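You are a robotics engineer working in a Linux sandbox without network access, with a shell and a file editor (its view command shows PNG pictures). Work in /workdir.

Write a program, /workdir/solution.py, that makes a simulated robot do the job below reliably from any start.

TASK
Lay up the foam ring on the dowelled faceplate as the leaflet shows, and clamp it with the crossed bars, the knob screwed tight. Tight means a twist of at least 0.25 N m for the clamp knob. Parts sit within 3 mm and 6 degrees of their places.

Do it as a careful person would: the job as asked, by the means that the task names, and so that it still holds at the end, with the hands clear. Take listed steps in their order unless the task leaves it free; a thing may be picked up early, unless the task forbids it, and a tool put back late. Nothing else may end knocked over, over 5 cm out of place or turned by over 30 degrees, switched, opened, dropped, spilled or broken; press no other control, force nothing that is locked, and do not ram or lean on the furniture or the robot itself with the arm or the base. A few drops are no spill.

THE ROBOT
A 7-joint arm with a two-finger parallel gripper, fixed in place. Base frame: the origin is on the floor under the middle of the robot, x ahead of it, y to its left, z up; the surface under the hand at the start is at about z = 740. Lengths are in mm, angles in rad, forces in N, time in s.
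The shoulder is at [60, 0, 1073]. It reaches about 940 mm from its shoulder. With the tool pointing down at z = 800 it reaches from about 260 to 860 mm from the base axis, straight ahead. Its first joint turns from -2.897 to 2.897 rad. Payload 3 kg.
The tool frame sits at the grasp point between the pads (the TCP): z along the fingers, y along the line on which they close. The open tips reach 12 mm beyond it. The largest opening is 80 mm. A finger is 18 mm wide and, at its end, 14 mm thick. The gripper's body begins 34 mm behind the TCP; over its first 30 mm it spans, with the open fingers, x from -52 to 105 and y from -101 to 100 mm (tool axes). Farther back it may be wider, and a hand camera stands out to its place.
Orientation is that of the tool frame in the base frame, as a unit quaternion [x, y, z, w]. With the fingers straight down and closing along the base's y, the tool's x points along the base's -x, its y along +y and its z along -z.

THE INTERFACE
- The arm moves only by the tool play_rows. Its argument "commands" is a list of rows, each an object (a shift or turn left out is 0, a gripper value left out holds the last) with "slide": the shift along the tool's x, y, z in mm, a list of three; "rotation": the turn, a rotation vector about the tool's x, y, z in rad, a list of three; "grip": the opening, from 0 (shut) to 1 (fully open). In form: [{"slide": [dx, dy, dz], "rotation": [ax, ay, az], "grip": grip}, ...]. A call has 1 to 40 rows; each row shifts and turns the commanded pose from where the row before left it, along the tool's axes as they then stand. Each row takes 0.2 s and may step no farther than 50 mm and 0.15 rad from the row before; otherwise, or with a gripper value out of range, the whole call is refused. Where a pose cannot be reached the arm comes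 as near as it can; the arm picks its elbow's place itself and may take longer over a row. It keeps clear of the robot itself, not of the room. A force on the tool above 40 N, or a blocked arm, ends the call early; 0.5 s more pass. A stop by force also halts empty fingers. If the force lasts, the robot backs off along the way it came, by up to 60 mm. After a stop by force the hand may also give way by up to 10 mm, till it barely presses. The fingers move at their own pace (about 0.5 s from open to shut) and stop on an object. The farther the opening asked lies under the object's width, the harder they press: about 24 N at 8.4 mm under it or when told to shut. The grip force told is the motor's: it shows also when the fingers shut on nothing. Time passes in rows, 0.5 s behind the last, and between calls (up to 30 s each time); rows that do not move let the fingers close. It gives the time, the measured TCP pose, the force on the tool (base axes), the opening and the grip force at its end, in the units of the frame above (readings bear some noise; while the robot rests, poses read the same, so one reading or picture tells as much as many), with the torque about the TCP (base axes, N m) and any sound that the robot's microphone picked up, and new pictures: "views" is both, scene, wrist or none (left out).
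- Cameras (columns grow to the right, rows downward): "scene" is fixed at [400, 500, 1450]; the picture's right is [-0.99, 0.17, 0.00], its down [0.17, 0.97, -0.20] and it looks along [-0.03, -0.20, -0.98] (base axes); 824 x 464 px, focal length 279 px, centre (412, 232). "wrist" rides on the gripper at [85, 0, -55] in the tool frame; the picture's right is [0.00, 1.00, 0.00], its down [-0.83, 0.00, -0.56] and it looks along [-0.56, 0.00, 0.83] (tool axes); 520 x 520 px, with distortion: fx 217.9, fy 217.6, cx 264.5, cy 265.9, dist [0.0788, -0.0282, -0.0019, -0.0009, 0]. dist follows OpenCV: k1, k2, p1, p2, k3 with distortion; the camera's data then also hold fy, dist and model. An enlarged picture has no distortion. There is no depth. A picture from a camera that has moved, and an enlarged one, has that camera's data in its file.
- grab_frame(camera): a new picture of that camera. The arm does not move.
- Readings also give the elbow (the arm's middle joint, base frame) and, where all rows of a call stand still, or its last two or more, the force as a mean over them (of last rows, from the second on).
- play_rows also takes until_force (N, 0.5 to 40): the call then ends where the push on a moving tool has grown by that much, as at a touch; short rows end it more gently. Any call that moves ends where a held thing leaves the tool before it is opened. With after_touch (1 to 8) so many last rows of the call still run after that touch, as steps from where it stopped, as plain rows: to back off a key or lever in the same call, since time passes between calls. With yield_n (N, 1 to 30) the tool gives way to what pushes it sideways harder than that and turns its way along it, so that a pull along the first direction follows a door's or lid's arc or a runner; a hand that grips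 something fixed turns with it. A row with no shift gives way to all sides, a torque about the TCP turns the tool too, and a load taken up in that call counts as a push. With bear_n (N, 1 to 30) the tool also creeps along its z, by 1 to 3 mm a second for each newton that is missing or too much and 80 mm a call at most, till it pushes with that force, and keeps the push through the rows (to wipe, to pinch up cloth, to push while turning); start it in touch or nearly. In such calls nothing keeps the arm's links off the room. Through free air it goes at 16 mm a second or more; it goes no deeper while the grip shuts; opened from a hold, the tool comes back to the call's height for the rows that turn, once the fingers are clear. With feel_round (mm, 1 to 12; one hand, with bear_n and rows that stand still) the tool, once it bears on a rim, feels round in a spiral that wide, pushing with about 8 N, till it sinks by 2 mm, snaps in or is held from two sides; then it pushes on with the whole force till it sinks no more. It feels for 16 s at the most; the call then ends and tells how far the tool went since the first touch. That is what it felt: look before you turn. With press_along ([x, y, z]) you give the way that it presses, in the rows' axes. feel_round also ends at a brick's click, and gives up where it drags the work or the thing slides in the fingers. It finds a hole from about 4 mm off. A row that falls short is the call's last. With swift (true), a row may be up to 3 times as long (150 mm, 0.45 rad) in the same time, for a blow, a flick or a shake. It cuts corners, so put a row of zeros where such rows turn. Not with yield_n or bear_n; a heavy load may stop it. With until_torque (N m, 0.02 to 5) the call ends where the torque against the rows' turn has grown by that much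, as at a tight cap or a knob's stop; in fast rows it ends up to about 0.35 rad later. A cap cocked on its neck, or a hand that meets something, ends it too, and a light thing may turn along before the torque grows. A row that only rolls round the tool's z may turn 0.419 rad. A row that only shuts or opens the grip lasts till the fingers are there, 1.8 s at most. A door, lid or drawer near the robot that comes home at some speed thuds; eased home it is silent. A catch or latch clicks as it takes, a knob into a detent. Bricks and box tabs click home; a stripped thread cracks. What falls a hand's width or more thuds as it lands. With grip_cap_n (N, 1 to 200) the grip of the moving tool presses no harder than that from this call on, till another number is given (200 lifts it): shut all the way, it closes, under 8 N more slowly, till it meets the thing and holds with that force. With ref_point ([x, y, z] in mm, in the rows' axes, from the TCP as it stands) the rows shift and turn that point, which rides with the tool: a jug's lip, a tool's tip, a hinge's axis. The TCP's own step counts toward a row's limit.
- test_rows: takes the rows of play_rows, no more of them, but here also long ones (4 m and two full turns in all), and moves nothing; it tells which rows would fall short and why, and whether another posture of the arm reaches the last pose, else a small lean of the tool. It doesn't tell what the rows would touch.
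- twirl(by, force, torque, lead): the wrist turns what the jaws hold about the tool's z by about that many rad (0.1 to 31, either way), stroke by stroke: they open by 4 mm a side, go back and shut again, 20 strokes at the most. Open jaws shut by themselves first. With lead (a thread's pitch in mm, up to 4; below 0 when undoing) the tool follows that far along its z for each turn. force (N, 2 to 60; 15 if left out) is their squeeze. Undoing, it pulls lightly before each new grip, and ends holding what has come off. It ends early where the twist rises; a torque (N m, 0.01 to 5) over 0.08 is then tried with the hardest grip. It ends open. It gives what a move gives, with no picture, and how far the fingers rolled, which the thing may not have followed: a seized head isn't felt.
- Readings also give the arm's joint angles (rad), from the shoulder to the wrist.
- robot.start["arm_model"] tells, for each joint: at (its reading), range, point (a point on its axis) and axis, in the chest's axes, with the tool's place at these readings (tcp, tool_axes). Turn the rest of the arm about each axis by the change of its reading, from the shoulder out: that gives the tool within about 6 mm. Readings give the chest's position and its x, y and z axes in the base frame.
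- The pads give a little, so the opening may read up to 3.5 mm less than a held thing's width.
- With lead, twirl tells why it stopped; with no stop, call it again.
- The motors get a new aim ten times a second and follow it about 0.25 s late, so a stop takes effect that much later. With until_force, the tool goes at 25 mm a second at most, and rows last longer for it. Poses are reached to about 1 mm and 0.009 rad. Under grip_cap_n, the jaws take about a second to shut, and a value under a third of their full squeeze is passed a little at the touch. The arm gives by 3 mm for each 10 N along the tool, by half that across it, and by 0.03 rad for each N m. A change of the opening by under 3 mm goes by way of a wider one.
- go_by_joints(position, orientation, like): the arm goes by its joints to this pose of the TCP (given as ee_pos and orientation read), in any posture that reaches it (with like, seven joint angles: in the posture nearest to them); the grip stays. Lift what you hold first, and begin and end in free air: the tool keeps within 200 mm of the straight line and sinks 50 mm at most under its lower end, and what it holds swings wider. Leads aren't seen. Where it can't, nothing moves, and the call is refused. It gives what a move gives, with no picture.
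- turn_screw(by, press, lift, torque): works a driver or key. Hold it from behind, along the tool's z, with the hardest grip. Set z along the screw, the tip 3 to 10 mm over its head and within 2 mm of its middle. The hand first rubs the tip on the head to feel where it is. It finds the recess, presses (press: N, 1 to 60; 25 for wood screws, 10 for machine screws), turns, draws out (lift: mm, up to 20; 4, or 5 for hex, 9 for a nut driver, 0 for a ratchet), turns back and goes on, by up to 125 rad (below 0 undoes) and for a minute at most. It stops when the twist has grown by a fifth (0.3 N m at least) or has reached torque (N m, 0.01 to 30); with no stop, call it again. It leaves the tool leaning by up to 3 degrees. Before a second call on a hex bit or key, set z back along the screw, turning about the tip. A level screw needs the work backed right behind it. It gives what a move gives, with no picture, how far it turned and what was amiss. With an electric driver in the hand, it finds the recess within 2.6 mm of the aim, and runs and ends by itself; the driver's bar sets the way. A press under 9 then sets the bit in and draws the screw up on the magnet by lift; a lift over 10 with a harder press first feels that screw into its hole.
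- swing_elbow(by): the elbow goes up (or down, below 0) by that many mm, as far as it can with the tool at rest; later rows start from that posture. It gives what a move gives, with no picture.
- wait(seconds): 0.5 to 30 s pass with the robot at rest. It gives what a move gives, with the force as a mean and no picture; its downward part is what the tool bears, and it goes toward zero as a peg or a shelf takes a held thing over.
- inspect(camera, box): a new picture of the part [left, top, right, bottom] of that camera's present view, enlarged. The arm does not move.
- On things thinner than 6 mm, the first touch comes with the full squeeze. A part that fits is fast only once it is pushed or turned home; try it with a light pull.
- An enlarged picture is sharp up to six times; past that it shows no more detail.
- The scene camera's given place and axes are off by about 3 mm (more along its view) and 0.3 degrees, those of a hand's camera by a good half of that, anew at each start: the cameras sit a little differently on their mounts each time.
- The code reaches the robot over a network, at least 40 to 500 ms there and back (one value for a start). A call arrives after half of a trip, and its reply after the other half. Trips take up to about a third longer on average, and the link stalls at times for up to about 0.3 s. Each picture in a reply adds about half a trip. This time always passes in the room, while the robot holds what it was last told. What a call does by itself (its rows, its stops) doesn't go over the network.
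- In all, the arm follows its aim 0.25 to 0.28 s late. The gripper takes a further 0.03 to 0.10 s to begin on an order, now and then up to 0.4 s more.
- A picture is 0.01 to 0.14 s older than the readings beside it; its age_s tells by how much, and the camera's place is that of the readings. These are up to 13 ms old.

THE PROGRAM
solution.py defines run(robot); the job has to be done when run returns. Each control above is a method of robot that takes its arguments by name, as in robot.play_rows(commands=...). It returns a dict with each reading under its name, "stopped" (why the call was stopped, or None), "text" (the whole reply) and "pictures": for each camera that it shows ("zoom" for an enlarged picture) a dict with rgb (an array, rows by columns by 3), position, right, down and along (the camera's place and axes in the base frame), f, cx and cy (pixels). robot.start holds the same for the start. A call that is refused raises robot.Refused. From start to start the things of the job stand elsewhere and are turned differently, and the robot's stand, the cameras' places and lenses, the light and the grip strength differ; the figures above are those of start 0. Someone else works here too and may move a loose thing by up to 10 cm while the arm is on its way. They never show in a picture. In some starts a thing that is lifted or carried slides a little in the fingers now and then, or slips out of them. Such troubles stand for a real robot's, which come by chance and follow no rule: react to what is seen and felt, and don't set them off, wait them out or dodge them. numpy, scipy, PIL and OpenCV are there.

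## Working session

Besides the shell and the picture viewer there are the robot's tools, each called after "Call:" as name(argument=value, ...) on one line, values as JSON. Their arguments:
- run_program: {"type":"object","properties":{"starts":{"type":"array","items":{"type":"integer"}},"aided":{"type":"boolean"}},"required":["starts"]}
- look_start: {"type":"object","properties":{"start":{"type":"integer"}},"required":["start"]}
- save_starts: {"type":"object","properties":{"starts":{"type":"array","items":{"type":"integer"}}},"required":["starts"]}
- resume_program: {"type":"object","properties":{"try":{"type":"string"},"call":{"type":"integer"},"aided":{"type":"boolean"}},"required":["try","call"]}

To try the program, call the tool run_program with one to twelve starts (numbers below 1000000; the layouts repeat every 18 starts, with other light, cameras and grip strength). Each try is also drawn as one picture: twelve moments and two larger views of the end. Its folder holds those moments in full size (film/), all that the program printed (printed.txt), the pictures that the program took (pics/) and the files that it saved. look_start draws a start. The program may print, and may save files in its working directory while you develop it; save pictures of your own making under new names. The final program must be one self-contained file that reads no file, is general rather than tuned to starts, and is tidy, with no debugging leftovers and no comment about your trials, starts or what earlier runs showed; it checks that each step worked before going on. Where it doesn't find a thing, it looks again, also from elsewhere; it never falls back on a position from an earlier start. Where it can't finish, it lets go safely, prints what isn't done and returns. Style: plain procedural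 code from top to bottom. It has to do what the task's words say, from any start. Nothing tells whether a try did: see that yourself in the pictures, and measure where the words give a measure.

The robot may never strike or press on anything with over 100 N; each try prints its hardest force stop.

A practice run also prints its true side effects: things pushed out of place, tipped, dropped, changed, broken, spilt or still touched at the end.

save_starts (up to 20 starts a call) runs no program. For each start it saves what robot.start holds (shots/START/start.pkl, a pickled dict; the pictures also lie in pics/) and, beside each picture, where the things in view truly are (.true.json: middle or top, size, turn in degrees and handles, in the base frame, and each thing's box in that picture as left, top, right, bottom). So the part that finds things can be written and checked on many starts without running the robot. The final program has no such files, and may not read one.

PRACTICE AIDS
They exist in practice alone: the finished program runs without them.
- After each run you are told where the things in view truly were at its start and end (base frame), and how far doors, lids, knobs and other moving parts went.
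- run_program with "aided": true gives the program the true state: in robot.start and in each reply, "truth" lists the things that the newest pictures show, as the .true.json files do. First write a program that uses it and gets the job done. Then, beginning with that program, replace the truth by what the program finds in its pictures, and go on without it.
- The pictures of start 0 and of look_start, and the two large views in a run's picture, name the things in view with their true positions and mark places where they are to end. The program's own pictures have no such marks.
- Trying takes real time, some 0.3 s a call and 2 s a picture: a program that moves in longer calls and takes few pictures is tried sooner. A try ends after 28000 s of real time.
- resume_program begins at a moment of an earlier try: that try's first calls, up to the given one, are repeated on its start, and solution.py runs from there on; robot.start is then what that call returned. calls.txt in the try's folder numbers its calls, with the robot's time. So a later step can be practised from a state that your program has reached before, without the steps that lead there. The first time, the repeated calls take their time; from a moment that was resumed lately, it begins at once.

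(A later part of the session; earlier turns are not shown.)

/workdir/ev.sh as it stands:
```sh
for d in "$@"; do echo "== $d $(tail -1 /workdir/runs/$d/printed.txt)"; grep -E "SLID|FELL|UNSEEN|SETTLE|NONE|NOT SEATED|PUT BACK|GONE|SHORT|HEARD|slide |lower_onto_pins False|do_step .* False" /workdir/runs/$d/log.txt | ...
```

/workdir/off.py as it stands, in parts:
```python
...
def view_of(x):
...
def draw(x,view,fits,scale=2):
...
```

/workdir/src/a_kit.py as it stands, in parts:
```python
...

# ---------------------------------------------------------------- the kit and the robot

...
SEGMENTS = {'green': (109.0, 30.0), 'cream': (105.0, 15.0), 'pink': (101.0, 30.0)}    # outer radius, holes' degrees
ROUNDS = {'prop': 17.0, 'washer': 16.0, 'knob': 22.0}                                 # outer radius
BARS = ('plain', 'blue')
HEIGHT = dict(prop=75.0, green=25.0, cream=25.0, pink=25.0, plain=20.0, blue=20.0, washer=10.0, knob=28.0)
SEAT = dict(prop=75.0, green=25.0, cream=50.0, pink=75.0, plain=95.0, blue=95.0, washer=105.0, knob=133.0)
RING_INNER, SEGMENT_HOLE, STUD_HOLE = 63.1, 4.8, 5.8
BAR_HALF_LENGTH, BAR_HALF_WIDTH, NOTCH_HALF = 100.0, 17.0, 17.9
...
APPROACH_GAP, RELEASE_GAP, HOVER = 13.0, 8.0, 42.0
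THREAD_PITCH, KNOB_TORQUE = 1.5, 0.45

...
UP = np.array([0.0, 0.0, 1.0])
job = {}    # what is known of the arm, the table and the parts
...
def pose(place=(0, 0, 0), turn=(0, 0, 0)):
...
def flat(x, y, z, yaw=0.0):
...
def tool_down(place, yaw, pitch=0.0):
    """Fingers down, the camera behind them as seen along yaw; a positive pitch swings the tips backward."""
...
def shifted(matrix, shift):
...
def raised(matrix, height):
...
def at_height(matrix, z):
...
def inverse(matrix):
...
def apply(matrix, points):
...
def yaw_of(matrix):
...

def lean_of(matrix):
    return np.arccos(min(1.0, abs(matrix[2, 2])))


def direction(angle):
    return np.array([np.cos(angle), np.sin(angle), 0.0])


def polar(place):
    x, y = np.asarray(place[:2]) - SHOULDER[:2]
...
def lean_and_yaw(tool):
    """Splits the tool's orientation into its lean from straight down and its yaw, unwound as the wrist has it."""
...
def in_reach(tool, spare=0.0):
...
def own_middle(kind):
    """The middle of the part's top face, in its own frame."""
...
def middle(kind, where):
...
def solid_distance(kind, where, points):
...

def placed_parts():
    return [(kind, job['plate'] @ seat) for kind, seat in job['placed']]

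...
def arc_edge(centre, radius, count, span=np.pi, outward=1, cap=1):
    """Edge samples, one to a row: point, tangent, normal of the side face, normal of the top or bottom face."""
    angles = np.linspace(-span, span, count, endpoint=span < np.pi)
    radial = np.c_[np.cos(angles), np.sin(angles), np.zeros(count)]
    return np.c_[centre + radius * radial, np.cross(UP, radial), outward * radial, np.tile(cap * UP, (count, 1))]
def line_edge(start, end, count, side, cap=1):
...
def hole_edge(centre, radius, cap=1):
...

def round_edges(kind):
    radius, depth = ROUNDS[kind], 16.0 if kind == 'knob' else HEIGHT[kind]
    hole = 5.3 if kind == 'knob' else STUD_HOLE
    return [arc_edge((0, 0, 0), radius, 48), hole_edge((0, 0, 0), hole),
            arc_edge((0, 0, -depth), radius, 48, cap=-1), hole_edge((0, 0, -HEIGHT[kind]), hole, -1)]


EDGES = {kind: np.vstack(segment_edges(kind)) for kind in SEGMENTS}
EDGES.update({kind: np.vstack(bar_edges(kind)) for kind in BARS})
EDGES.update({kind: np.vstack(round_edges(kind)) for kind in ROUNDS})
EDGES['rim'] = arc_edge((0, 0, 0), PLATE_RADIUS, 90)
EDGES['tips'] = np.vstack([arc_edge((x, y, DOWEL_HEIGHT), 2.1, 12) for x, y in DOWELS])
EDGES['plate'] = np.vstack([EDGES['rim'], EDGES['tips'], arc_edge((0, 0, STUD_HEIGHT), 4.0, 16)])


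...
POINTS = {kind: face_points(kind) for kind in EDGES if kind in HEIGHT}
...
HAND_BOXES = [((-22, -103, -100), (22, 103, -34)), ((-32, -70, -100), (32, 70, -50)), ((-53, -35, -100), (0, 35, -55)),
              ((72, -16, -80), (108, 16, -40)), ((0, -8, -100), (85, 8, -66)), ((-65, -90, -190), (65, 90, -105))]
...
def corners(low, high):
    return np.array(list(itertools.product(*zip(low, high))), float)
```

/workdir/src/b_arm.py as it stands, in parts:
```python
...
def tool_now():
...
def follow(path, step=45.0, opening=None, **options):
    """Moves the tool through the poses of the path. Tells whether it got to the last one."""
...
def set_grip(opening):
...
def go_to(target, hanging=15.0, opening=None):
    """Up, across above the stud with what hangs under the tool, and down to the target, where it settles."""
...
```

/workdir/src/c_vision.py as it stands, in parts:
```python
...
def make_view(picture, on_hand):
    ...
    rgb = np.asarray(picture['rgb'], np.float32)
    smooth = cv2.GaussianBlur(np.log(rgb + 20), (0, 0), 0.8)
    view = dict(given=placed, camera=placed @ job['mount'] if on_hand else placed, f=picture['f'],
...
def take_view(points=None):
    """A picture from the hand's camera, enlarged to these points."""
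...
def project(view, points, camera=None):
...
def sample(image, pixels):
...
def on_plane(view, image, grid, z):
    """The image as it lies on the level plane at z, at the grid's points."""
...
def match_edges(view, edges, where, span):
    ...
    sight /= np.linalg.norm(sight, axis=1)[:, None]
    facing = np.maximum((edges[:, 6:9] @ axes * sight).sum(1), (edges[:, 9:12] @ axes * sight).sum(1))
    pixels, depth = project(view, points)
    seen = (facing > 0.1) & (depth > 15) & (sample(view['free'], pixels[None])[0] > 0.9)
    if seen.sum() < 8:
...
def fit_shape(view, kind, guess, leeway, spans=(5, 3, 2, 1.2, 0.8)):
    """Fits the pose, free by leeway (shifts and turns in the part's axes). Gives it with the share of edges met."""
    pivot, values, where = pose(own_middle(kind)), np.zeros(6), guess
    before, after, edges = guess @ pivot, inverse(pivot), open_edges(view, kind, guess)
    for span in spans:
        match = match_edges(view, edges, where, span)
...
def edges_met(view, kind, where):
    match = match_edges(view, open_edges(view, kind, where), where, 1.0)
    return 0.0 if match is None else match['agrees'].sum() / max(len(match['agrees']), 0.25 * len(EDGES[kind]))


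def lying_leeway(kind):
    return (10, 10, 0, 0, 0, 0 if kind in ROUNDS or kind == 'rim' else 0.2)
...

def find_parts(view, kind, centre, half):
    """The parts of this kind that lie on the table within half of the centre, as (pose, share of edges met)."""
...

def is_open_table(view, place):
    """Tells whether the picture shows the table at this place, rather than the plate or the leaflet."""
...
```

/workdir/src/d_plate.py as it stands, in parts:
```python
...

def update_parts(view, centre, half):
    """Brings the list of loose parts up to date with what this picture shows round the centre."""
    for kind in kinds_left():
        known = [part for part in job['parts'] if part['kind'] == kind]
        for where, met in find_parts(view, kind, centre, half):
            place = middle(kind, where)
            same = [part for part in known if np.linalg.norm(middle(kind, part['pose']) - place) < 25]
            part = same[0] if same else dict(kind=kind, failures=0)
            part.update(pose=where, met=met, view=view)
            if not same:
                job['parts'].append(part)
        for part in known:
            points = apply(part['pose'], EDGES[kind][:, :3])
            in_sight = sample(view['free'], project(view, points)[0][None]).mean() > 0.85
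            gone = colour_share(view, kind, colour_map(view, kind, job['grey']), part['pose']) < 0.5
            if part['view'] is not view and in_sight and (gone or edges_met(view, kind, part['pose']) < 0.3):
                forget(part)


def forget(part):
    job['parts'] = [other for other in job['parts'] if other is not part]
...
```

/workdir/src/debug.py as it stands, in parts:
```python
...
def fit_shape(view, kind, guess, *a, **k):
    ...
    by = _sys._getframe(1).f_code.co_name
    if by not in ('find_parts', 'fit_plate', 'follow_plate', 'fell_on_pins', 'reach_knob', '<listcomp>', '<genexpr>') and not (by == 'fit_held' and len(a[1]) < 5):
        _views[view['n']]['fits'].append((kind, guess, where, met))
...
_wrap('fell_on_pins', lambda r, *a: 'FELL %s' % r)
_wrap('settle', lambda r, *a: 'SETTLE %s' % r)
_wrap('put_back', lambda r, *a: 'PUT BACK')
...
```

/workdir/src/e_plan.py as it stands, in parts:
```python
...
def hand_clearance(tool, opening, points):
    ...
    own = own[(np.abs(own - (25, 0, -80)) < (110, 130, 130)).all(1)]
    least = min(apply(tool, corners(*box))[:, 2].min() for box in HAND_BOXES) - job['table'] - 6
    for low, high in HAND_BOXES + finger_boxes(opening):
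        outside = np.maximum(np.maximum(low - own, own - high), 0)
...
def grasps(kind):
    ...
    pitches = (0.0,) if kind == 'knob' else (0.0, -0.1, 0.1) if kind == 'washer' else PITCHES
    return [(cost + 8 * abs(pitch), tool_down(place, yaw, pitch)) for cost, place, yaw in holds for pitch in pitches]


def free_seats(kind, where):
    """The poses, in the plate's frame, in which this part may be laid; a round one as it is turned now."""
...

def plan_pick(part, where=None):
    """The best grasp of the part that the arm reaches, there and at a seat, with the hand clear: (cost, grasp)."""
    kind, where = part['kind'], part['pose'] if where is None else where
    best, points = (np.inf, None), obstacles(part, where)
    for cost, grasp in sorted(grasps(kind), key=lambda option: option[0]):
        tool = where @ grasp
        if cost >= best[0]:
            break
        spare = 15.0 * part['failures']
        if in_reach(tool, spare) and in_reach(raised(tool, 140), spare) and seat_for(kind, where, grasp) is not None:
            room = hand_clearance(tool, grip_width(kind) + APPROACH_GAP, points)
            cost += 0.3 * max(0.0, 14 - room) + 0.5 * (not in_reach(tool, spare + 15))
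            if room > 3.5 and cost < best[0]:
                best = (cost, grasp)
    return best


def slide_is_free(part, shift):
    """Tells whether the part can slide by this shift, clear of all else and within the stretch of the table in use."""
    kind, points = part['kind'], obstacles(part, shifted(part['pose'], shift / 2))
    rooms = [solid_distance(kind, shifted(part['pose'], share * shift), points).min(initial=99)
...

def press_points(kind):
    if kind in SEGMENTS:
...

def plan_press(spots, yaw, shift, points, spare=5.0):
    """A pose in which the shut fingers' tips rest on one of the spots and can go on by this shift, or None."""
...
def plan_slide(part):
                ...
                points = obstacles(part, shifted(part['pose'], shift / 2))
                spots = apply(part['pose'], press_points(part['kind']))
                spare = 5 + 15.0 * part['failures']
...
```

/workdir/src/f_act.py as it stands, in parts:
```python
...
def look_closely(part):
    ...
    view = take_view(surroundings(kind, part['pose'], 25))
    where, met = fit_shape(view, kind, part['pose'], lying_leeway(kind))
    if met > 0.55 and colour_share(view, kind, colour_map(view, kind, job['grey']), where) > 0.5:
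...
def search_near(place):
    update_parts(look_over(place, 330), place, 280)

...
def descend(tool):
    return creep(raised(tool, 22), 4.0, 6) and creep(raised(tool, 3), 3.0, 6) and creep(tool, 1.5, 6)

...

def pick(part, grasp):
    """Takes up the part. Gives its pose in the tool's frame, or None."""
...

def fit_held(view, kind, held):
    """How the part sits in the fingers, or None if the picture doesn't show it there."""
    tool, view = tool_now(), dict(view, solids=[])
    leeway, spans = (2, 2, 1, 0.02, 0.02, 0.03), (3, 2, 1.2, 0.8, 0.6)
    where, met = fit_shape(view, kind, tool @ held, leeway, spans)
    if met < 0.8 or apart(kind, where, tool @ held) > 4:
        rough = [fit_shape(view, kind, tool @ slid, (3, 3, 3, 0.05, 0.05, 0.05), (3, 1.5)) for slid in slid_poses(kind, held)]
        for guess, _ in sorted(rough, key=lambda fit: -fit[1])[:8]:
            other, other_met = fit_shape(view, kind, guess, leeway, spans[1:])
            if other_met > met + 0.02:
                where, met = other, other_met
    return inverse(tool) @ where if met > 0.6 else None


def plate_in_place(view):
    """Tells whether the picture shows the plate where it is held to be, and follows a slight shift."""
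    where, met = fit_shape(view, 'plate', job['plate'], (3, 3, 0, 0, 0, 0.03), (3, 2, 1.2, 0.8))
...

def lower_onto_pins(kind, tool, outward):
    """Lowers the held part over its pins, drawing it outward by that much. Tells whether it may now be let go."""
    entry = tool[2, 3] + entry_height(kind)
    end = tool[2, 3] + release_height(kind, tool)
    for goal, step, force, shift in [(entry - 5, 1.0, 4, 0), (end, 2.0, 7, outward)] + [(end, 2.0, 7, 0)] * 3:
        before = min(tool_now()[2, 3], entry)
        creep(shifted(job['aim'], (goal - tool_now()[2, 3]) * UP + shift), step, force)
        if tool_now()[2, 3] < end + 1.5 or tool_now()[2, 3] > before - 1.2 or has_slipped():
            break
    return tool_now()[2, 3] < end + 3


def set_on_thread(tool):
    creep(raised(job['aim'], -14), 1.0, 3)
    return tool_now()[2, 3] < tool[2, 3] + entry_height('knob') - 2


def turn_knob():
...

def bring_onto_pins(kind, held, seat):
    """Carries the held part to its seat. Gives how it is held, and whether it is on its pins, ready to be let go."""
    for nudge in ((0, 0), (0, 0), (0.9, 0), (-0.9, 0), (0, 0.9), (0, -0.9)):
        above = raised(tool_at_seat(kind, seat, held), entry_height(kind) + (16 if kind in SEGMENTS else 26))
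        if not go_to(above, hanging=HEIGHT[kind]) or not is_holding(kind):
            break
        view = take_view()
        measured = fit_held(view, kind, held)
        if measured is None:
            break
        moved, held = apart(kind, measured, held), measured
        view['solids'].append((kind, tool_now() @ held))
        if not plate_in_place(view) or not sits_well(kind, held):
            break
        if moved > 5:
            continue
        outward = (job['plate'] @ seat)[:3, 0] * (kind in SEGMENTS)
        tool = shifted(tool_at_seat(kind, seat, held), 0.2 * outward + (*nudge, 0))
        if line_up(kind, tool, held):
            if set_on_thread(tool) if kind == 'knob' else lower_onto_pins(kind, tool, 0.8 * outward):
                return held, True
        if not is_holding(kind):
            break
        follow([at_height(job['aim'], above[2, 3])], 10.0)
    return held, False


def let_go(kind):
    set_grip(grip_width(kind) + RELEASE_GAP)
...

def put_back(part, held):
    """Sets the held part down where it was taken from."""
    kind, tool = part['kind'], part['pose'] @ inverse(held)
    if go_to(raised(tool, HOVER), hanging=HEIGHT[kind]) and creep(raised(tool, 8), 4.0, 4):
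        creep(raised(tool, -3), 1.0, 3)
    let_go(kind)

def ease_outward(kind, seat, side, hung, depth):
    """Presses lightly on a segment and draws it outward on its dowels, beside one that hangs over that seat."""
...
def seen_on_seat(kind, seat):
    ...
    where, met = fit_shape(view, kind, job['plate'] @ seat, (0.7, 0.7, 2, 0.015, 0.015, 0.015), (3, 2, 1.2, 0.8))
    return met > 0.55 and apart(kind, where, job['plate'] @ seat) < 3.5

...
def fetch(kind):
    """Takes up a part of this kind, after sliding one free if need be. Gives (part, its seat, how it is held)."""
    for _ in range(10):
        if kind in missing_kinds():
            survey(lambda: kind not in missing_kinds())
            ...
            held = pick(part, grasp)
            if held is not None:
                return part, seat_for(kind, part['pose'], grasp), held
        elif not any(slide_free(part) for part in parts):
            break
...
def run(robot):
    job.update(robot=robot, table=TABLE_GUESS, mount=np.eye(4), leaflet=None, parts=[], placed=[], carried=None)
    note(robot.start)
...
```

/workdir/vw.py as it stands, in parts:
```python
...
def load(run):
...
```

View /workdir/pics/v.png

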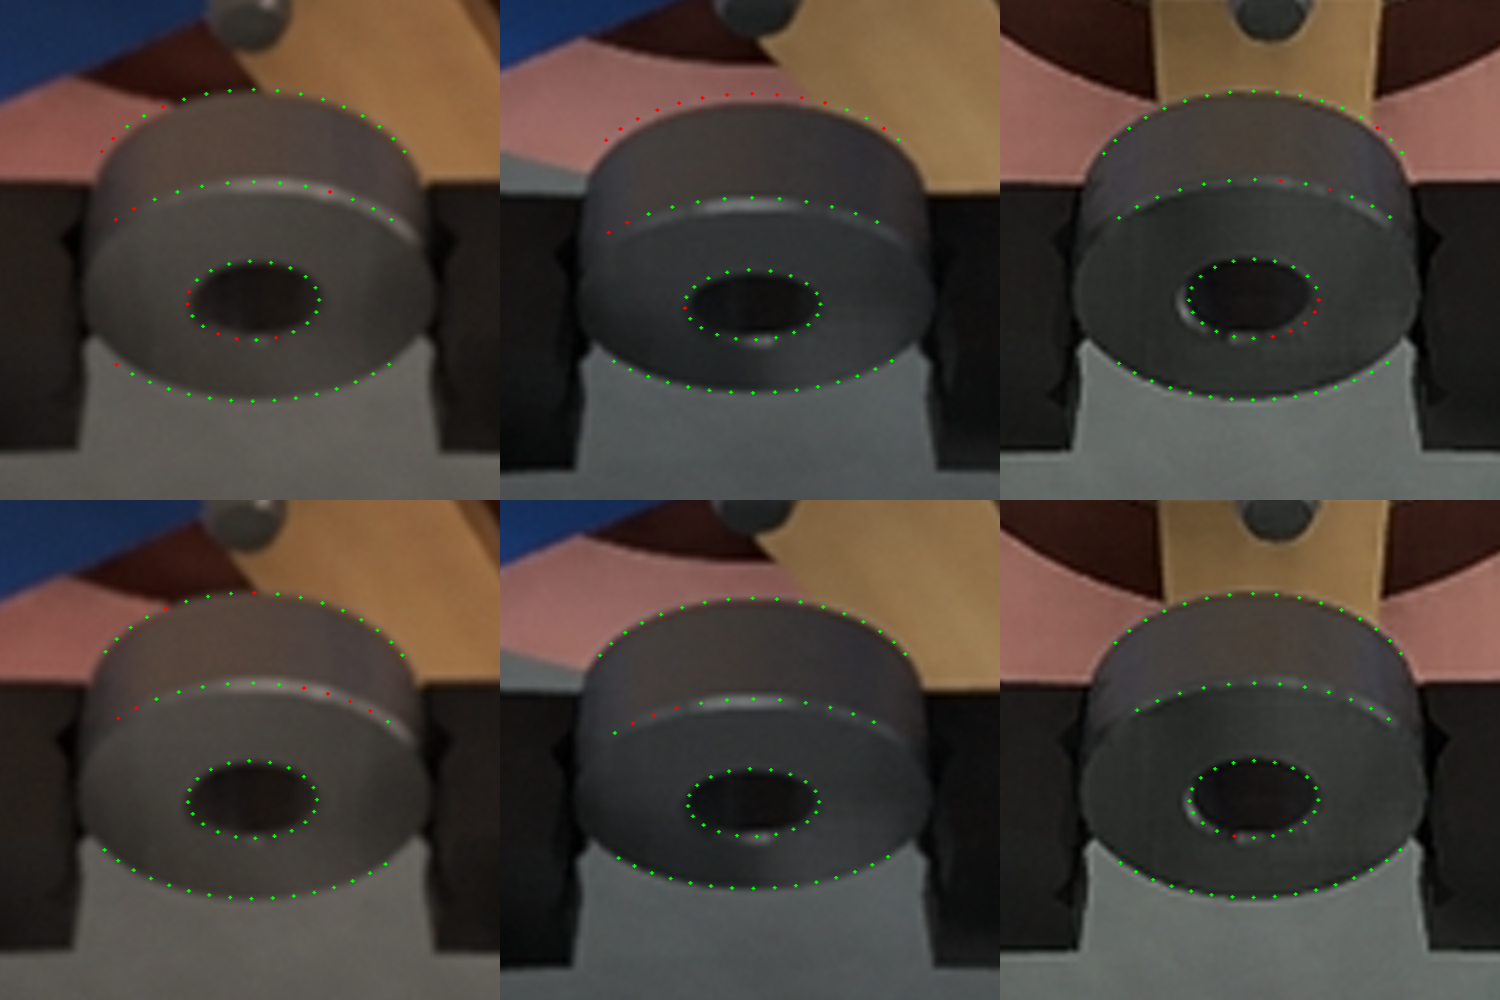

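```bash
cd /workdir; cp -r src src_bak2; python3 - <<'EOF'
def edit(p, pairs):
    s=open(p).read()
    for a,b in pairs:
        if isinstance(a,tuple):
            i=s.index(a[0]); j=s.index(a[1],i) if a[1] else len(s)
            s=s[:i]+b+s[j:]
        else:
            assert a in s, a
            s=s.replace(a,b)
    open(p,'w').write(s)

edit('src/a_kit.py',[
("RING_INNER, SEGMENT_HOLE, STUD_HOLE = 63.1, 4.8, 5.8","RING_INNER, SEGMENT_HOLE, STUD_HOLE, KNOB_HUB, KNOB_STAR = 63.1, 4.8, 5.8, 10.0, 16.0"),
(("def round_edges","EDGES = {"),'''def round_edges(kind):
    radius, depth = ROUNDS[kind], KNOB_STAR if kind == 'knob' else HEIGHT[kind]
    hole = 5.3 if kind == 'knob' else STUD_HOLE
    edges = [arc_edge((0, 0, 0), radius, 48), hole_edge((0, 0, 0), hole),
             arc_edge((0, 0, -depth), radius, 48, cap=-1), hole_edge((0, 0, -HEIGHT[kind]), hole, -1)]
    if kind == 'knob':
        edges.append(arc_edge((0, 0, -HEIGHT[kind]), KNOB_HUB, 24, cap=-1))
    if kind == 'prop':
        sides = [direction(angle) for angle in np.arange(48) * np.pi / 24]
        edges += [line_edge(radius * side - 4 * UP, radius * side - (depth - 4) * UP, 14, side, 0) for side in sides]
    return edges


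'''),
('''    """Edge samples, one to a row: point, tangent, normal of the side face, normal of the top or bottom face."""''',
 '''    """Edge samples, one to a row: point, tangent, normal of the side face, normal of the top or bottom face.

    A sample without the last lies on a round side and shows only in outline."""'''),
("def lean_of(matrix):\n    return np.arccos(min(1.0, abs(matrix[2, 2])))\n",
 '''def lean_of(matrix):
    return np.arccos(min(1.0, abs(matrix[2, 2])))


def backed(tool, distance):
    """The tool drawn back from a grasp, as straight up as the pads' plane allows."""
    way = UP - tool[2, 1] * tool[:3, 1]
    return shifted(tool, distance * way / np.linalg.norm(way))
'''),
("def placed_parts():",'''def tilt_of(kind, where):
    """How far the part is from upright; all but the knob and the bars are alike both ways up."""
    return np.arccos(np.clip(where[2, 2], -1, 1)) if kind in BARS + ('knob',) else lean_of(where)


def is_toppled(kind, where):
    return tilt_of(kind, where) > (0.3 if kind in ROUNDS else 0.7)


def above_table(kind, where):
    return apply(where, POINTS[kind])[:, 2].min() - job['table']


def placed_parts():'''),
])

edit('src/c_vision.py',[
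("smooth = cv2.GaussianBlur(np.log(rgb + 20), (0, 0), 0.8)","smooth = cv2.GaussianBlur(rgb / np.median(rgb), (0, 0), 0.8)"),
("""    facing = np.maximum((edges[:, 6:9] @ axes * sight).sum(1), (edges[:, 9:12] @ axes * sight).sum(1))
""","""    side, cap = (edges[:, 6:9] @ axes * sight).sum(1), (edges[:, 9:12] @ axes * sight).sum(1)
    facing = np.where(edges[:, 11] == 0, np.abs(side) < 0.066, np.maximum(side, cap) > 0.1)
"""),
("seen = (facing > 0.1) & (depth","seen = facing & (depth"),
('''free by leeway (shifts and turns in the part's axes). Gives it with the share of edges met."""
    pivot, values, where = pose(own_middle(kind)), np.zeros(6), guess
    before, after, edges = guess @ pivot, inverse(pivot), open_edges(view, kind, guess)
''','''free by leeway (shifts and turns, z up). Gives it with the share of edges met."""
    before, values, where = flat(*middle(kind, guess), yaw_of(guess)), np.zeros(6), guess
    after, edges = inverse(before) @ guess, open_edges(view, kind, guess)
'''),
("    return 0.0 if match is None else match['agrees'].sum() / max(len(match['agrees']), 0.25 * len(EDGES[kind]))",
 "    least = 0.25 * np.count_nonzero(EDGES[kind][:, 11])\n    return 0.0 if match is None else match['agrees'].sum() / max(len(match['agrees']), least)"),
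(("def lying_leeway","# ------"),'''def fit_lying(view, kind, guess, spans=(5, 3, 2, 1.2, 0.8)):
    """Fits a loose part at the guess's height and tilt, or, unless it stands upright on the table, also freed of them."""
    where, met = fit_shape(view, kind, guess, (10, 10, 0, 0, 0, 0.2), spans)
    if tilt_of(kind, guess) > 0.01 or above_table(kind, guess) > 1:
        other, other_met = fit_shape(view, kind, where, (8, 8, 4, 0.15, 0.15, 0.15), spans)
        if other_met > met + 0.08 and above_table(kind, other) > -5:
            return other, other_met
    return where, met


'''),
(("def find_parts","def is_open_table"),'''def fallen_guesses(view, kind, colour, centre, half):
    """Rough poses at which the part, toppled or propped up on something, fits the patches of its colour."""
    own = POINTS[kind].mean(0)
    grid, size = make_grid(centre, half, 3.0), np.linalg.norm(POINTS[kind] - own, axis=1).max()
    patches = cv2.GaussianBlur(on_plane(view, colour * view['free'], grid, job['table'] + 20), (0, 0), size / 8)
    known = [middle(part['kind'], part['pose']) for part in job['parts']]
    guesses = []
    for index in best_places(patches, 8, 0.2, int(size / 3)):
        place, eye = np.r_[grid[index], job['table'] + 20], view['camera'][:3, 3]
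        if any(np.linalg.norm(place - other) < 18 for other in known):
            continue
        fits = []
        for (roll, pitch, lift), yaw in itertools.product(ways_to_lie(kind), np.arange(24) * np.pi / 12):
            turned = flat(0, 0, 0, yaw) @ pose(turn=(roll, pitch, 0)) @ pose(-own)
            z = lift - above_table(kind, turned)
            guess = shifted(turned, eye + (place - eye) * (z - eye[2]) / (place[2] - eye[2]))
            if colour_share(view, kind, colour, guess) > 0.4:
                fits.append(fit_shape(view, kind, guess, (10, 10, 0, 0, 0, 0.2), (10, 5, 2.5)))
        guesses += [where for where, _ in sorted(fits, key=lambda fit: -fit[1])[:10]]
    return guesses


def ways_to_lie(kind):
    """How the part may lie after a fall, as (roll, pitch, height above the table)."""
    if kind in ROUNDS:
        pitches = (0.8, np.pi / 2, np.pi) if kind == 'knob' else (0.4, 1.2, np.pi / 2)
        return [(0, pitch, 0) for pitch in pitches] + [(0, np.pi / 2, 23), (0, 0, 23)]
    turns = [(0.2, 0), (0, 0.2), (0.4, 0), (0, 0.45), (np.pi / 2, 0) if kind in BARS else (0, np.pi / 2)]
    return [(sign * roll, sign * pitch, 0) for roll, pitch in turns for sign in (-1, 1)] + [(0, 0, 23)]


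def find_parts(view, kind, centre, half, fallen):
    """The poses of the loose parts of this kind within half of the centre, if asked also of fallen ones."""
    colour, top = colour_map(view, kind, job['grey']), job['table'] + HEIGHT[kind]
    if kind == 'washer':
        guesses = ring_guesses(view, kind, centre, half, top)
    else:
        guesses = outline_guesses(view, kind, colour, make_grid(centre, half, 3.0), job['table'], top)
    fits = [fit_lying(view, kind, guess) for guess in guesses]
    if fallen:
        others = [fit_lying(view, kind, guess) for guess in fallen_guesses(view, kind, colour, centre, half)]
        fits += [(where, met - 0.06) for where, met in others]
    found = []
    for where, met in sorted(fits, key=lambda fit: -fit[1]):
        place = middle(kind, where)
        if (met > 0.6 and colour_share(view, kind, colour, where) > 0.6 and is_open_table(view, place)
                and not any(overlap(kind, where, other) for other in found)):
            found.append(where)
    return found


def overlap(kind, a, b):
    """Tells whether these two poses of a part take up much the same room."""
    return np.mean(solid_distance(kind, a, apply(b, POINTS[kind])) < 6) > 0.3


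'''),
])

edit('src/d_plate.py',[
(("def update_parts","def forget"),'''def update_parts(view, centre, half):
    """Brings the list of loose parts up to date with what this picture shows round the centre."""
    for kind in kinds_left():
        known = [part for part in job['parts'] if part['kind'] == kind]
        fallen = job['stretch'] is not None and kind == steps_left()[0] and kind in missing_kinds()
        for where in find_parts(view, kind, centre, half, fallen):
            same = [part for part in known if overlap(kind, part['pose'], where)]
            part = same[0] if same else dict(kind=kind, failures=0)
            part.update(pose=where, view=view)
            if not same:
                job['parts'].append(part)
        for part in known:
            points = apply(part['pose'], EDGES[kind][:, :3])
            in_sight = sample(view['free'], project(view, points)[0][None]).mean() > 0.85
            gone = colour_share(view, kind, colour_map(view, kind, job['grey']), part['pose']) < 0.5
            if part['view'] is not view and in_sight and (gone or edges_met(view, kind, part['pose']) < 0.3):
                forget(part)


'''),
])

edit('src/e_plan.py',[
("def free_seats",'''def righting_grasps(kind, where):
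    """The ways to hold a toppled round part so that pitching the hand stands it up, in the form of grasps()."""
    yaws = np.arctan2(where[1, 2], where[0, 2]) + np.arange(0, 2 * np.pi, np.pi if lean_of(where) > 0.2 else np.pi / 6)
    options = []
    for yaw, depth, pitch in itertools.product(yaws, (18, 57) if kind == 'prop' else (8,), np.arange(-0.45, 0.95, 0.15)):
        spot = apply(where, (0, 0, -depth))
        tool = tool_down((*spot[:2], max(spot[2], job['table'] + 17)), yaw, pitch)
        if hand_clearance(tool, 80, apply(where, POINTS[kind])) > 2:
            options.append((10 * best_pitch(kind, inverse(tool) @ where)[0] + abs(pitch), inverse(where) @ tool))
    return [option for option in options if option[0] < 10 * (tilt_of(kind, where) - 0.5)]


def best_pitch(kind, held):
    """The tool's pitch that sets the held part down most upright, with the hand off the table: (tilt left, pitch)."""
    options = [(np.inf, 0.0)]
    for pitch in np.arange(-0.9, 0.91, 0.03):
        tool = tool_down((0, 0, 0), 0, pitch)
        tilt = tilt_of(kind, tool @ held)
        if tilt < min(options)[0] and hand_clearance(on_table(kind, held, tool), 60, np.zeros((0, 3))) > 4:
            options.append((tilt, pitch))
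    return min(options)


def on_table(kind, held, tool):
    return raised(tool, -above_table(kind, tool @ held))


def plan_set_down(part, held):
    """The tool's pose for setting the held part down upright on a free spot near where it lay, or None."""
    kind, pitch = part['kind'], best_pitch(part['kind'], held)[1]
    start = middle(kind, part['pose'])
    places = make_grid(start, 300, 30.0).reshape(-1, 2)
    for room, place in itertools.product((40, 15), places[np.argsort(np.linalg.norm(places - start[:2], axis=1))]):
        if cv2.pointPolygonTest(job['stretch'], tuple(place), True) < 25:
            continue
        points = obstacles(part, flat(*place, start[2]))
        for turn in np.array((0, 1, -1, 2, -2, 3, -3, 4)) * np.pi / 4:
            tool = on_table(kind, held, tool_down((*place, 0), lean_and_yaw(tool_now())[1] + turn, pitch))
            if solid_distance(kind, tool @ held, points).min(initial=99) < room:
                break
            if in_reach(tool, 25) and in_reach(raised(tool, 180), 25) and hand_clearance(tool, 60, points) > 8:
                return tool
    return None


def free_seats'''),
(("def plan_pick","def slide_is_free"),'''def plan_pick(part, where=None):
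    """The best grasp of the part that the arm reaches, there and at a seat, with the hand clear: (cost, grasp)."""
    kind, where = part['kind'], part['pose'] if where is None else where
    toppled, spare, opening = is_toppled(kind, where), 15.0 * part['failures'], grip_width(kind) + APPROACH_GAP
    options = grasps(kind) if not toppled else righting_grasps(kind, where) if kind in ROUNDS else []
    best, points = (np.inf, None), obstacles(part, where)
    for cost, grasp in sorted(options, key=lambda option: option[0]):
        tool = where @ grasp
        if cost >= best[0]:
            break
        if (in_reach(tool, spare) and in_reach(raised(tool, 140), spare)
                and (toppled or seat_for(kind, where, grasp) is not None)):
            room = hand_clearance(tool, opening, points)
            cost += 0.3 * max(0.0, 14 - room) + 0.5 * (not in_reach(tool, spare + 15)) + 4 * lean_of(tool)
            if room > 3.5 and cost < best[0]:
                best = (cost, grasp)
    return best


'''),
("return [(cost + 8 * abs(pitch), tool_down","return [(cost + 4 * abs(pitch), tool_down"),
("""    least = min(apply(tool, corners(*box))[:, 2].min() for box in HAND_BOXES) - job['table'] - 6
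""","""    least = min(apply(tool, HAND_CORNERS)[:, 2].min() - 6, fingertips(tool, opening)[:, 2].min() * 20 - 19 * job['table'] + 4) - job['table']
"""),
(("def press_points","def plan_press"),'''def press_spots(kind, where):
    if is_toppled(kind, where):
        points = apply(where, POINTS[kind])
        return [points[points[:, 2] > points[:, 2].max() - 1.5].mean(0)]
    if kind in SEGMENTS:
        return apply(where, [(SEGMENTS[kind][0] + RING_INNER) / 2 * direction(angle) for angle in (0, -0.35, 0.35)])
    return apply(where, [(offset, 0, 0) for offset in ((-32, 32, -60, 60) if kind in BARS else (0,))])


'''),
("apply(part['pose'], press_points(part['kind']))","press_spots(part['kind'], part['pose'])"),
])
edit('src/e_plan.py',[
("""    least = min(apply(tool, HAND_CORNERS)[:, 2].min() - 6, fingertips(tool, opening)[:, 2].min() * 20 - 19 * job['table'] + 4) - job['table']
""","""    least = apply(tool, HAND_CORNERS)[:, 2].min() - job['table'] - 6
    if apply(tool, corners((-9, -opening / 2 - 14, 12), (9, opening / 2 + 14, 12)))[:, 2].min() < job['table']:
        return 0.0
"""),])
edit('src/a_kit.py',[("    return np.array(list(itertools.product(*zip(low, high))), float)\n","    return np.array(list(itertools.product(*zip(low, high))), float)\n\n\nHAND_CORNERS = np.vstack([corners(*box) for box in HAND_BOXES])\n")])

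edit('src/f_act.py',[
("fit_shape(view, kind, part['pose'], lying_leeway(kind))","fit_lying(view, kind, part['pose'])"),
("    return creep(raised(tool, 22), 4.0, 6) and creep(raised(tool, 3), 3.0, 6) and creep(tool, 1.5, 6)",
 "    return creep(backed(tool, 22), 4.0, 6) and creep(backed(tool, 3), 3.0, 6) and creep(tool, 1.5, 6)"),
(("def pick(","# ------"),'''def first_hold(part, tool):
    """How the part sits in the fingers while it still lies there. Notes by how much fit_held misjudges its distance."""
    kind, now = part['kind'], inverse(tool_now())
    held = shifted(now @ part['pose'], (0, -apply(now, tool[:3, 3])[1], 0))
    view, job['misjudged'] = take_view(), np.zeros(3)
    where, met = fit_shape(view, kind, tool_now() @ held, (1.5, 1.5, 0, 0, 0, 0.03), (2, 1.2, 0.8, 0.6))
    if met > 0.7 and tilt_of(kind, where) < 0.01:
        held = now @ where
        seen = fit_held(view, kind, held)
        if seen is not None and apart(kind, seen, held) < 6:
            job['misjudged'] = middle(kind, seen) - middle(kind, held)
    return held


def pick(part, grasp):
    """Takes up the part. Gives its pose in the tool's frame, or None."""
    kind, opening = part['kind'], grip_width(part['kind']) + APPROACH_GAP
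    before = part['pose']
    if not go_to(backed(before @ grasp, HOVER), opening=opening):
        part['failures'] += 1
        return None
    if not look_closely(part) or apart(kind, before, part['pose']) > 3:
        return None
    tool = part['pose'] @ grasp
    if descend(tool):
        set_grip(0)
        if is_holding(kind):
            forget(part)
            return first_hold(part, tool)
        set_grip(opening)
    part['failures'] += 0.5
    follow([backed(tool_now(), HOVER)])
    search_near(middle(kind, part['pose']))
    return None


def set_down(kind, tool):
    """Sets the held part on the table, with the tool at about this pose, and lets go."""
    if go_to(raised(tool, HOVER), hanging=HEIGHT[kind]) and creep(raised(tool, 8), 4.0, 4):
        creep(raised(tool, -4), 1.0, 3)
    let_go(kind)


def stand_up(part, held):
    """Sets a toppled part that is now in the fingers down again, as upright as the hand can turn it."""
    tool = plan_set_down(part, held)
    set_down(part['kind'], tool_now() if tool is None else tool)
    search_near(tool_now()[:3, 3])


'''),
(("def fit_held","def plate_in_place"),'''def fit_held(view, kind, held):
    """How the part sits in the fingers, or None if the picture doesn't show it there."""
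    tool, view = shifted(tool_now(), tool_now()[:3, :3] @ job['misjudged']), dict(view, solids=[])
    leeway, spans = (2, 2, 1, 0.02, 0.02, 0.03), (3, 2, 1.2, 0.8, 0.6)
    where, met = fit_shape(view, kind, tool @ held, leeway, spans)
    if met < 0.8 or apart(kind, where, tool @ held) > 4:
        rough = [fit_shape(view, kind, tool @ slid, (3, 3, 3, 0.05, 0.05, 0.05), (3, 1.5))
                 for slid in slid_poses(kind, held)]
        for guess, _ in sorted(rough, key=lambda fit: -fit[1])[:8]:
            other, other_met = fit_shape(view, kind, guess, leeway, spans[1:])
            if other_met > met + 0.02:
                where, met = other, other_met
    return inverse(tool) @ where if met > 0.6 else None


'''),
(("def lower_onto_pins","def set_on_thread"),'''def lower_onto_pins(kind, tool, outward):
    """Lowers the held part over its pins, feeling round where it sticks. Tells whether it may now be let go."""
    entry, end = tool[2, 3] + entry_height(kind), tool[2, 3] + release_height(kind, tool)
    for nudge in NUDGES:
        way = shifted(tool, (*nudge, 0))
        if any(nudge):
            follow([raised(job['aim'], 2), at_height(way, job['aim'][2, 3] + 2)], 2.0)
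        if tool_now()[2, 3] > entry - 4:
            creep(at_height(way, entry - 6), 1.5, 4)
        if tool_now()[2, 3] < entry - 4 and is_holding(kind):
            creep(at_height(shifted(way, outward), end), 2.0, 6)
        if tool_now()[2, 3] < end + 3 or not is_holding(kind):
            break
    return tool_now()[2, 3] < end + 3 and is_holding(kind)


'''),
(("def bring_onto_pins","def let_go"),'''def bring_onto_pins(kind, held, seat):
    """Carries the held part to its seat. Gives how it is held, and whether it is on its pins, ready to be let go."""
    for _ in range(5):
        above = raised(tool_at_seat(kind, seat, held), entry_height(kind) + (16 if kind in SEGMENTS else 26))
        if not go_to(above, hanging=HEIGHT[kind]) or not is_holding(kind):
            break
        view = take_view()
        measured = fit_held(view, kind, held)
        if measured is None:
            break
        moved, held = apart(kind, measured, held), measured
        view['solids'].append((kind, tool_now() @ held))
        if not plate_in_place(view) or not sits_well(kind, held):
            break
        if moved > 5:
            continue
        outward = (job['plate'] @ seat)[:3, 0] * (kind in SEGMENTS)
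        tool = shifted(tool_at_seat(kind, seat, held), 0.2 * outward)
        if line_up(kind, tool, held):
            if set_on_thread(tool) if kind == 'knob' else lower_onto_pins(kind, tool, 0.8 * outward):
                return held, True
        if not is_holding(kind):
            break
        follow([at_height(job['aim'], above[2, 3])], 10.0)
    return held, False


'''),
(("def put_back","def ease_outward"),'''def put_back(part, held):
    set_down(part['kind'], part['pose'] @ inverse(held))


'''),
("""            if held is not None:
                return part, seat_for(kind, part['pose'], grasp), held
""","""            if held is not None and is_toppled(kind, part['pose']):
                stand_up(part, held)
            elif held is not None:
                return part, seat_for(kind, part['pose'], grasp), held
"""),
("    for _ in range(10):\n        if kind in missing","    for _ in range(14):\n        if kind in missing"),
("parts=[], placed=[], carried=None)","stretch=None, parts=[], placed=[],\n               carried=None)"),
("    return met > 0.55 and apart(kind, where, job['plate'] @ seat) < 3.5","    off = np.linalg.norm(middle(kind, where) - middle(kind, job['plate'] @ seat))\n    return met > 0.55 and off < 3.0 and apart(kind, where, job['plate'] @ seat) < 5"),
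])
edit('src/a_kit.py',[("THREAD_PITCH, KNOB","NUDGES = ((0, 0), (0.9, 0.5), (-0.9, -0.5), (-0.5, 0.9), (0.5, -0.9))\nTHREAD_PITCH, KNOB")])
edit('src/debug.py',[("('find_parts', 'fit_plate',","('find_parts', 'fallen_guesses', 'fit_plate',"),
("    if by not in (","    if by == 'fit_lying':\n        by = _sys._getframe(2).f_code.co_name\n    if by not in ("),
("_wrap('settle',","""_wrap('stand_up', lambda r, part, held: 'STAND UP tilt %.2f -> %s' % (tilt_of(part['kind'], part['pose']), best_pitch(part['kind'], held)))
_wrap('first_hold', lambda r, *a: 'misjudged %s' % job['misjudged'])
_wrap('find_parts', lambda r, view, kind, c, h, fallen: 'FALLEN %s %s' % (kind, [(middle(kind, w), round(tilt_of(kind, w), 2), round(edges_met(view, kind, w), 2)) for w in r]) if fallen and not _views[view['n']]['fits'].extend((kind, w, w, 0) for w in r) else None)
_wrap('settle',""")])
EOF
sed -i 's/SLID|FELL/SLID|STAND|FALLEN|FELL/' ev.sh; sh mk.sh; cat > t5.py <<'EOF'
from off import *
import time
V=vw.load('024_start9'); ims=[]
for i,x in enumerate(V):
    if x['call']<33 or x['by']!='look_over' or len(ims)>5: continue
    v=view_of(x); t=time.time()
    c=np.array([633,405,760.])
    F=find_parts(v,'prop',c,280,True)
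    print(i,round(time.time()-t,1),[(apply(w,(0,0,-37.5)),round(tilt_of('prop',w),2),round(edges_met(v,'prop',w),2)) for w in F])
    ims.append(draw(x,v,[('prop',w) for w in F]))
    if F:
        part=dict(kind='prop',pose=F[0],failures=0); t=time.time()
        cost,g=plan_pick(part); print('   plan',cost,round(time.time()-t,1), None if g is None else (lean_of(F[0]@g),best_pitch('prop',inverse(g))))
        if g is not None: t=time.time(); print('   set',plan_set_down(part,inverse(g))[:3,3],round(time.time()-t,1))
vw.sheet(ims,'pics/v.png',3,520)
EOF
python3 t5.py
```

```text
13 1.3 [(array([633.53, 403.88, 756.92]), np.float64(1.57), np.float64(0.69))]
   plan 6.743226376351597 0.4 (np.float64(0.29999999999999977), (np.float64(0.49079632679489726), np.float64(-0.7799999999999999)))Traceback (most recent call last):
  File "/workdir/t5.py", line 14, in <module>
    if g is not None: t=time.time(); print('   set',plan_set_down(part,inverse(g))[:3,3],round(time.time()-t,1))
                                                    ~~~~~~~~~~~~~~~~~~~~~~~~~~~~~~^^^^^^
TypeError: 'NoneType' object is not subscriptable
```

View /workdir/pics/v.png

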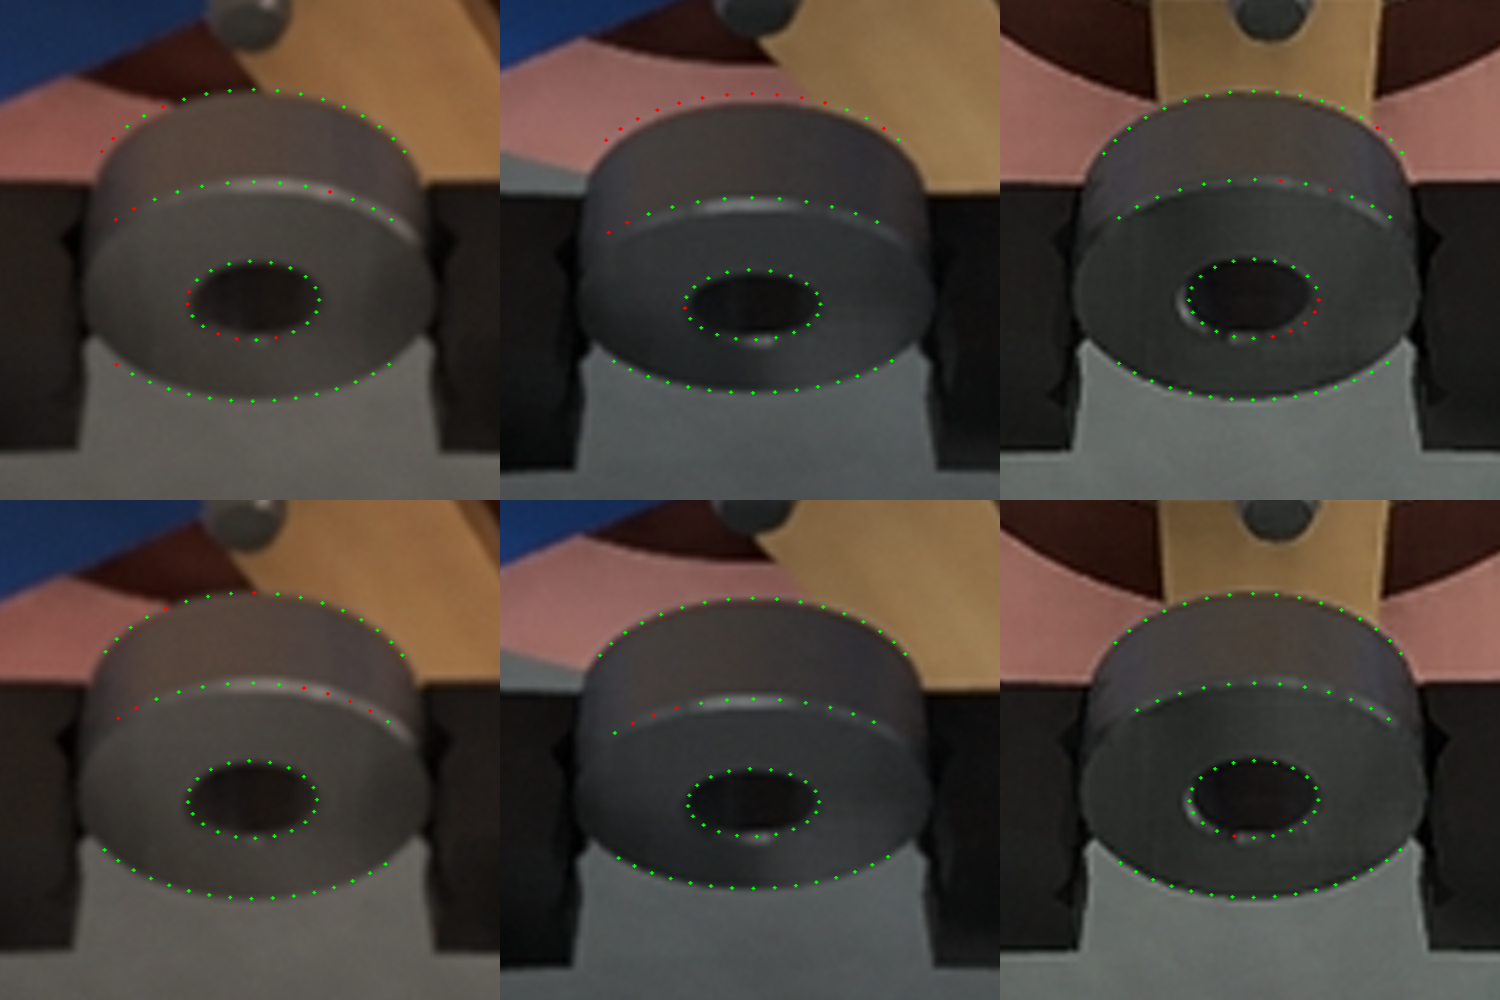

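```bash
cd /workdir && ls && cat mk.sh && wc -l src/*.py debug.py && cat src/a_kit.py src/b_arm.py
```

```text
ba.py
cal14.npy
devlib.py
ev.sh
layouts.pkl
layouts.py
lib.py
m1.py
m2.py
m3.py
mk.sh
off.py
pics
resume.py
resumev.py
runs
shots
show.py
simplan.py
snip1.py
snip2.py
snip3.py
solution.py
src
src_bak1
src_bak2
start0
t1.py
t2.py
t3.py
t4.py
t5.py
tile.py
truth.py
vw.py
cd /workdir/src; cat a_kit.py b_arm.py c_vision.py d_plate.py e_plan.py > ../lib.py
[ -f f_act.py ] && cat f_act.py >> ../lib.py
cat ../lib.py debug.py > ../solution.py
  291 src/a_kit.py
   88 src/b_arm.py
  319 src/c_vision.py
  158 src/d_plate.py
  110 src/debug.py
  177 src/e_plan.py
  409 src/f_act.py
   12 src/run_survey.py
 1564 totalwc: debug.py: No such file or directory
```

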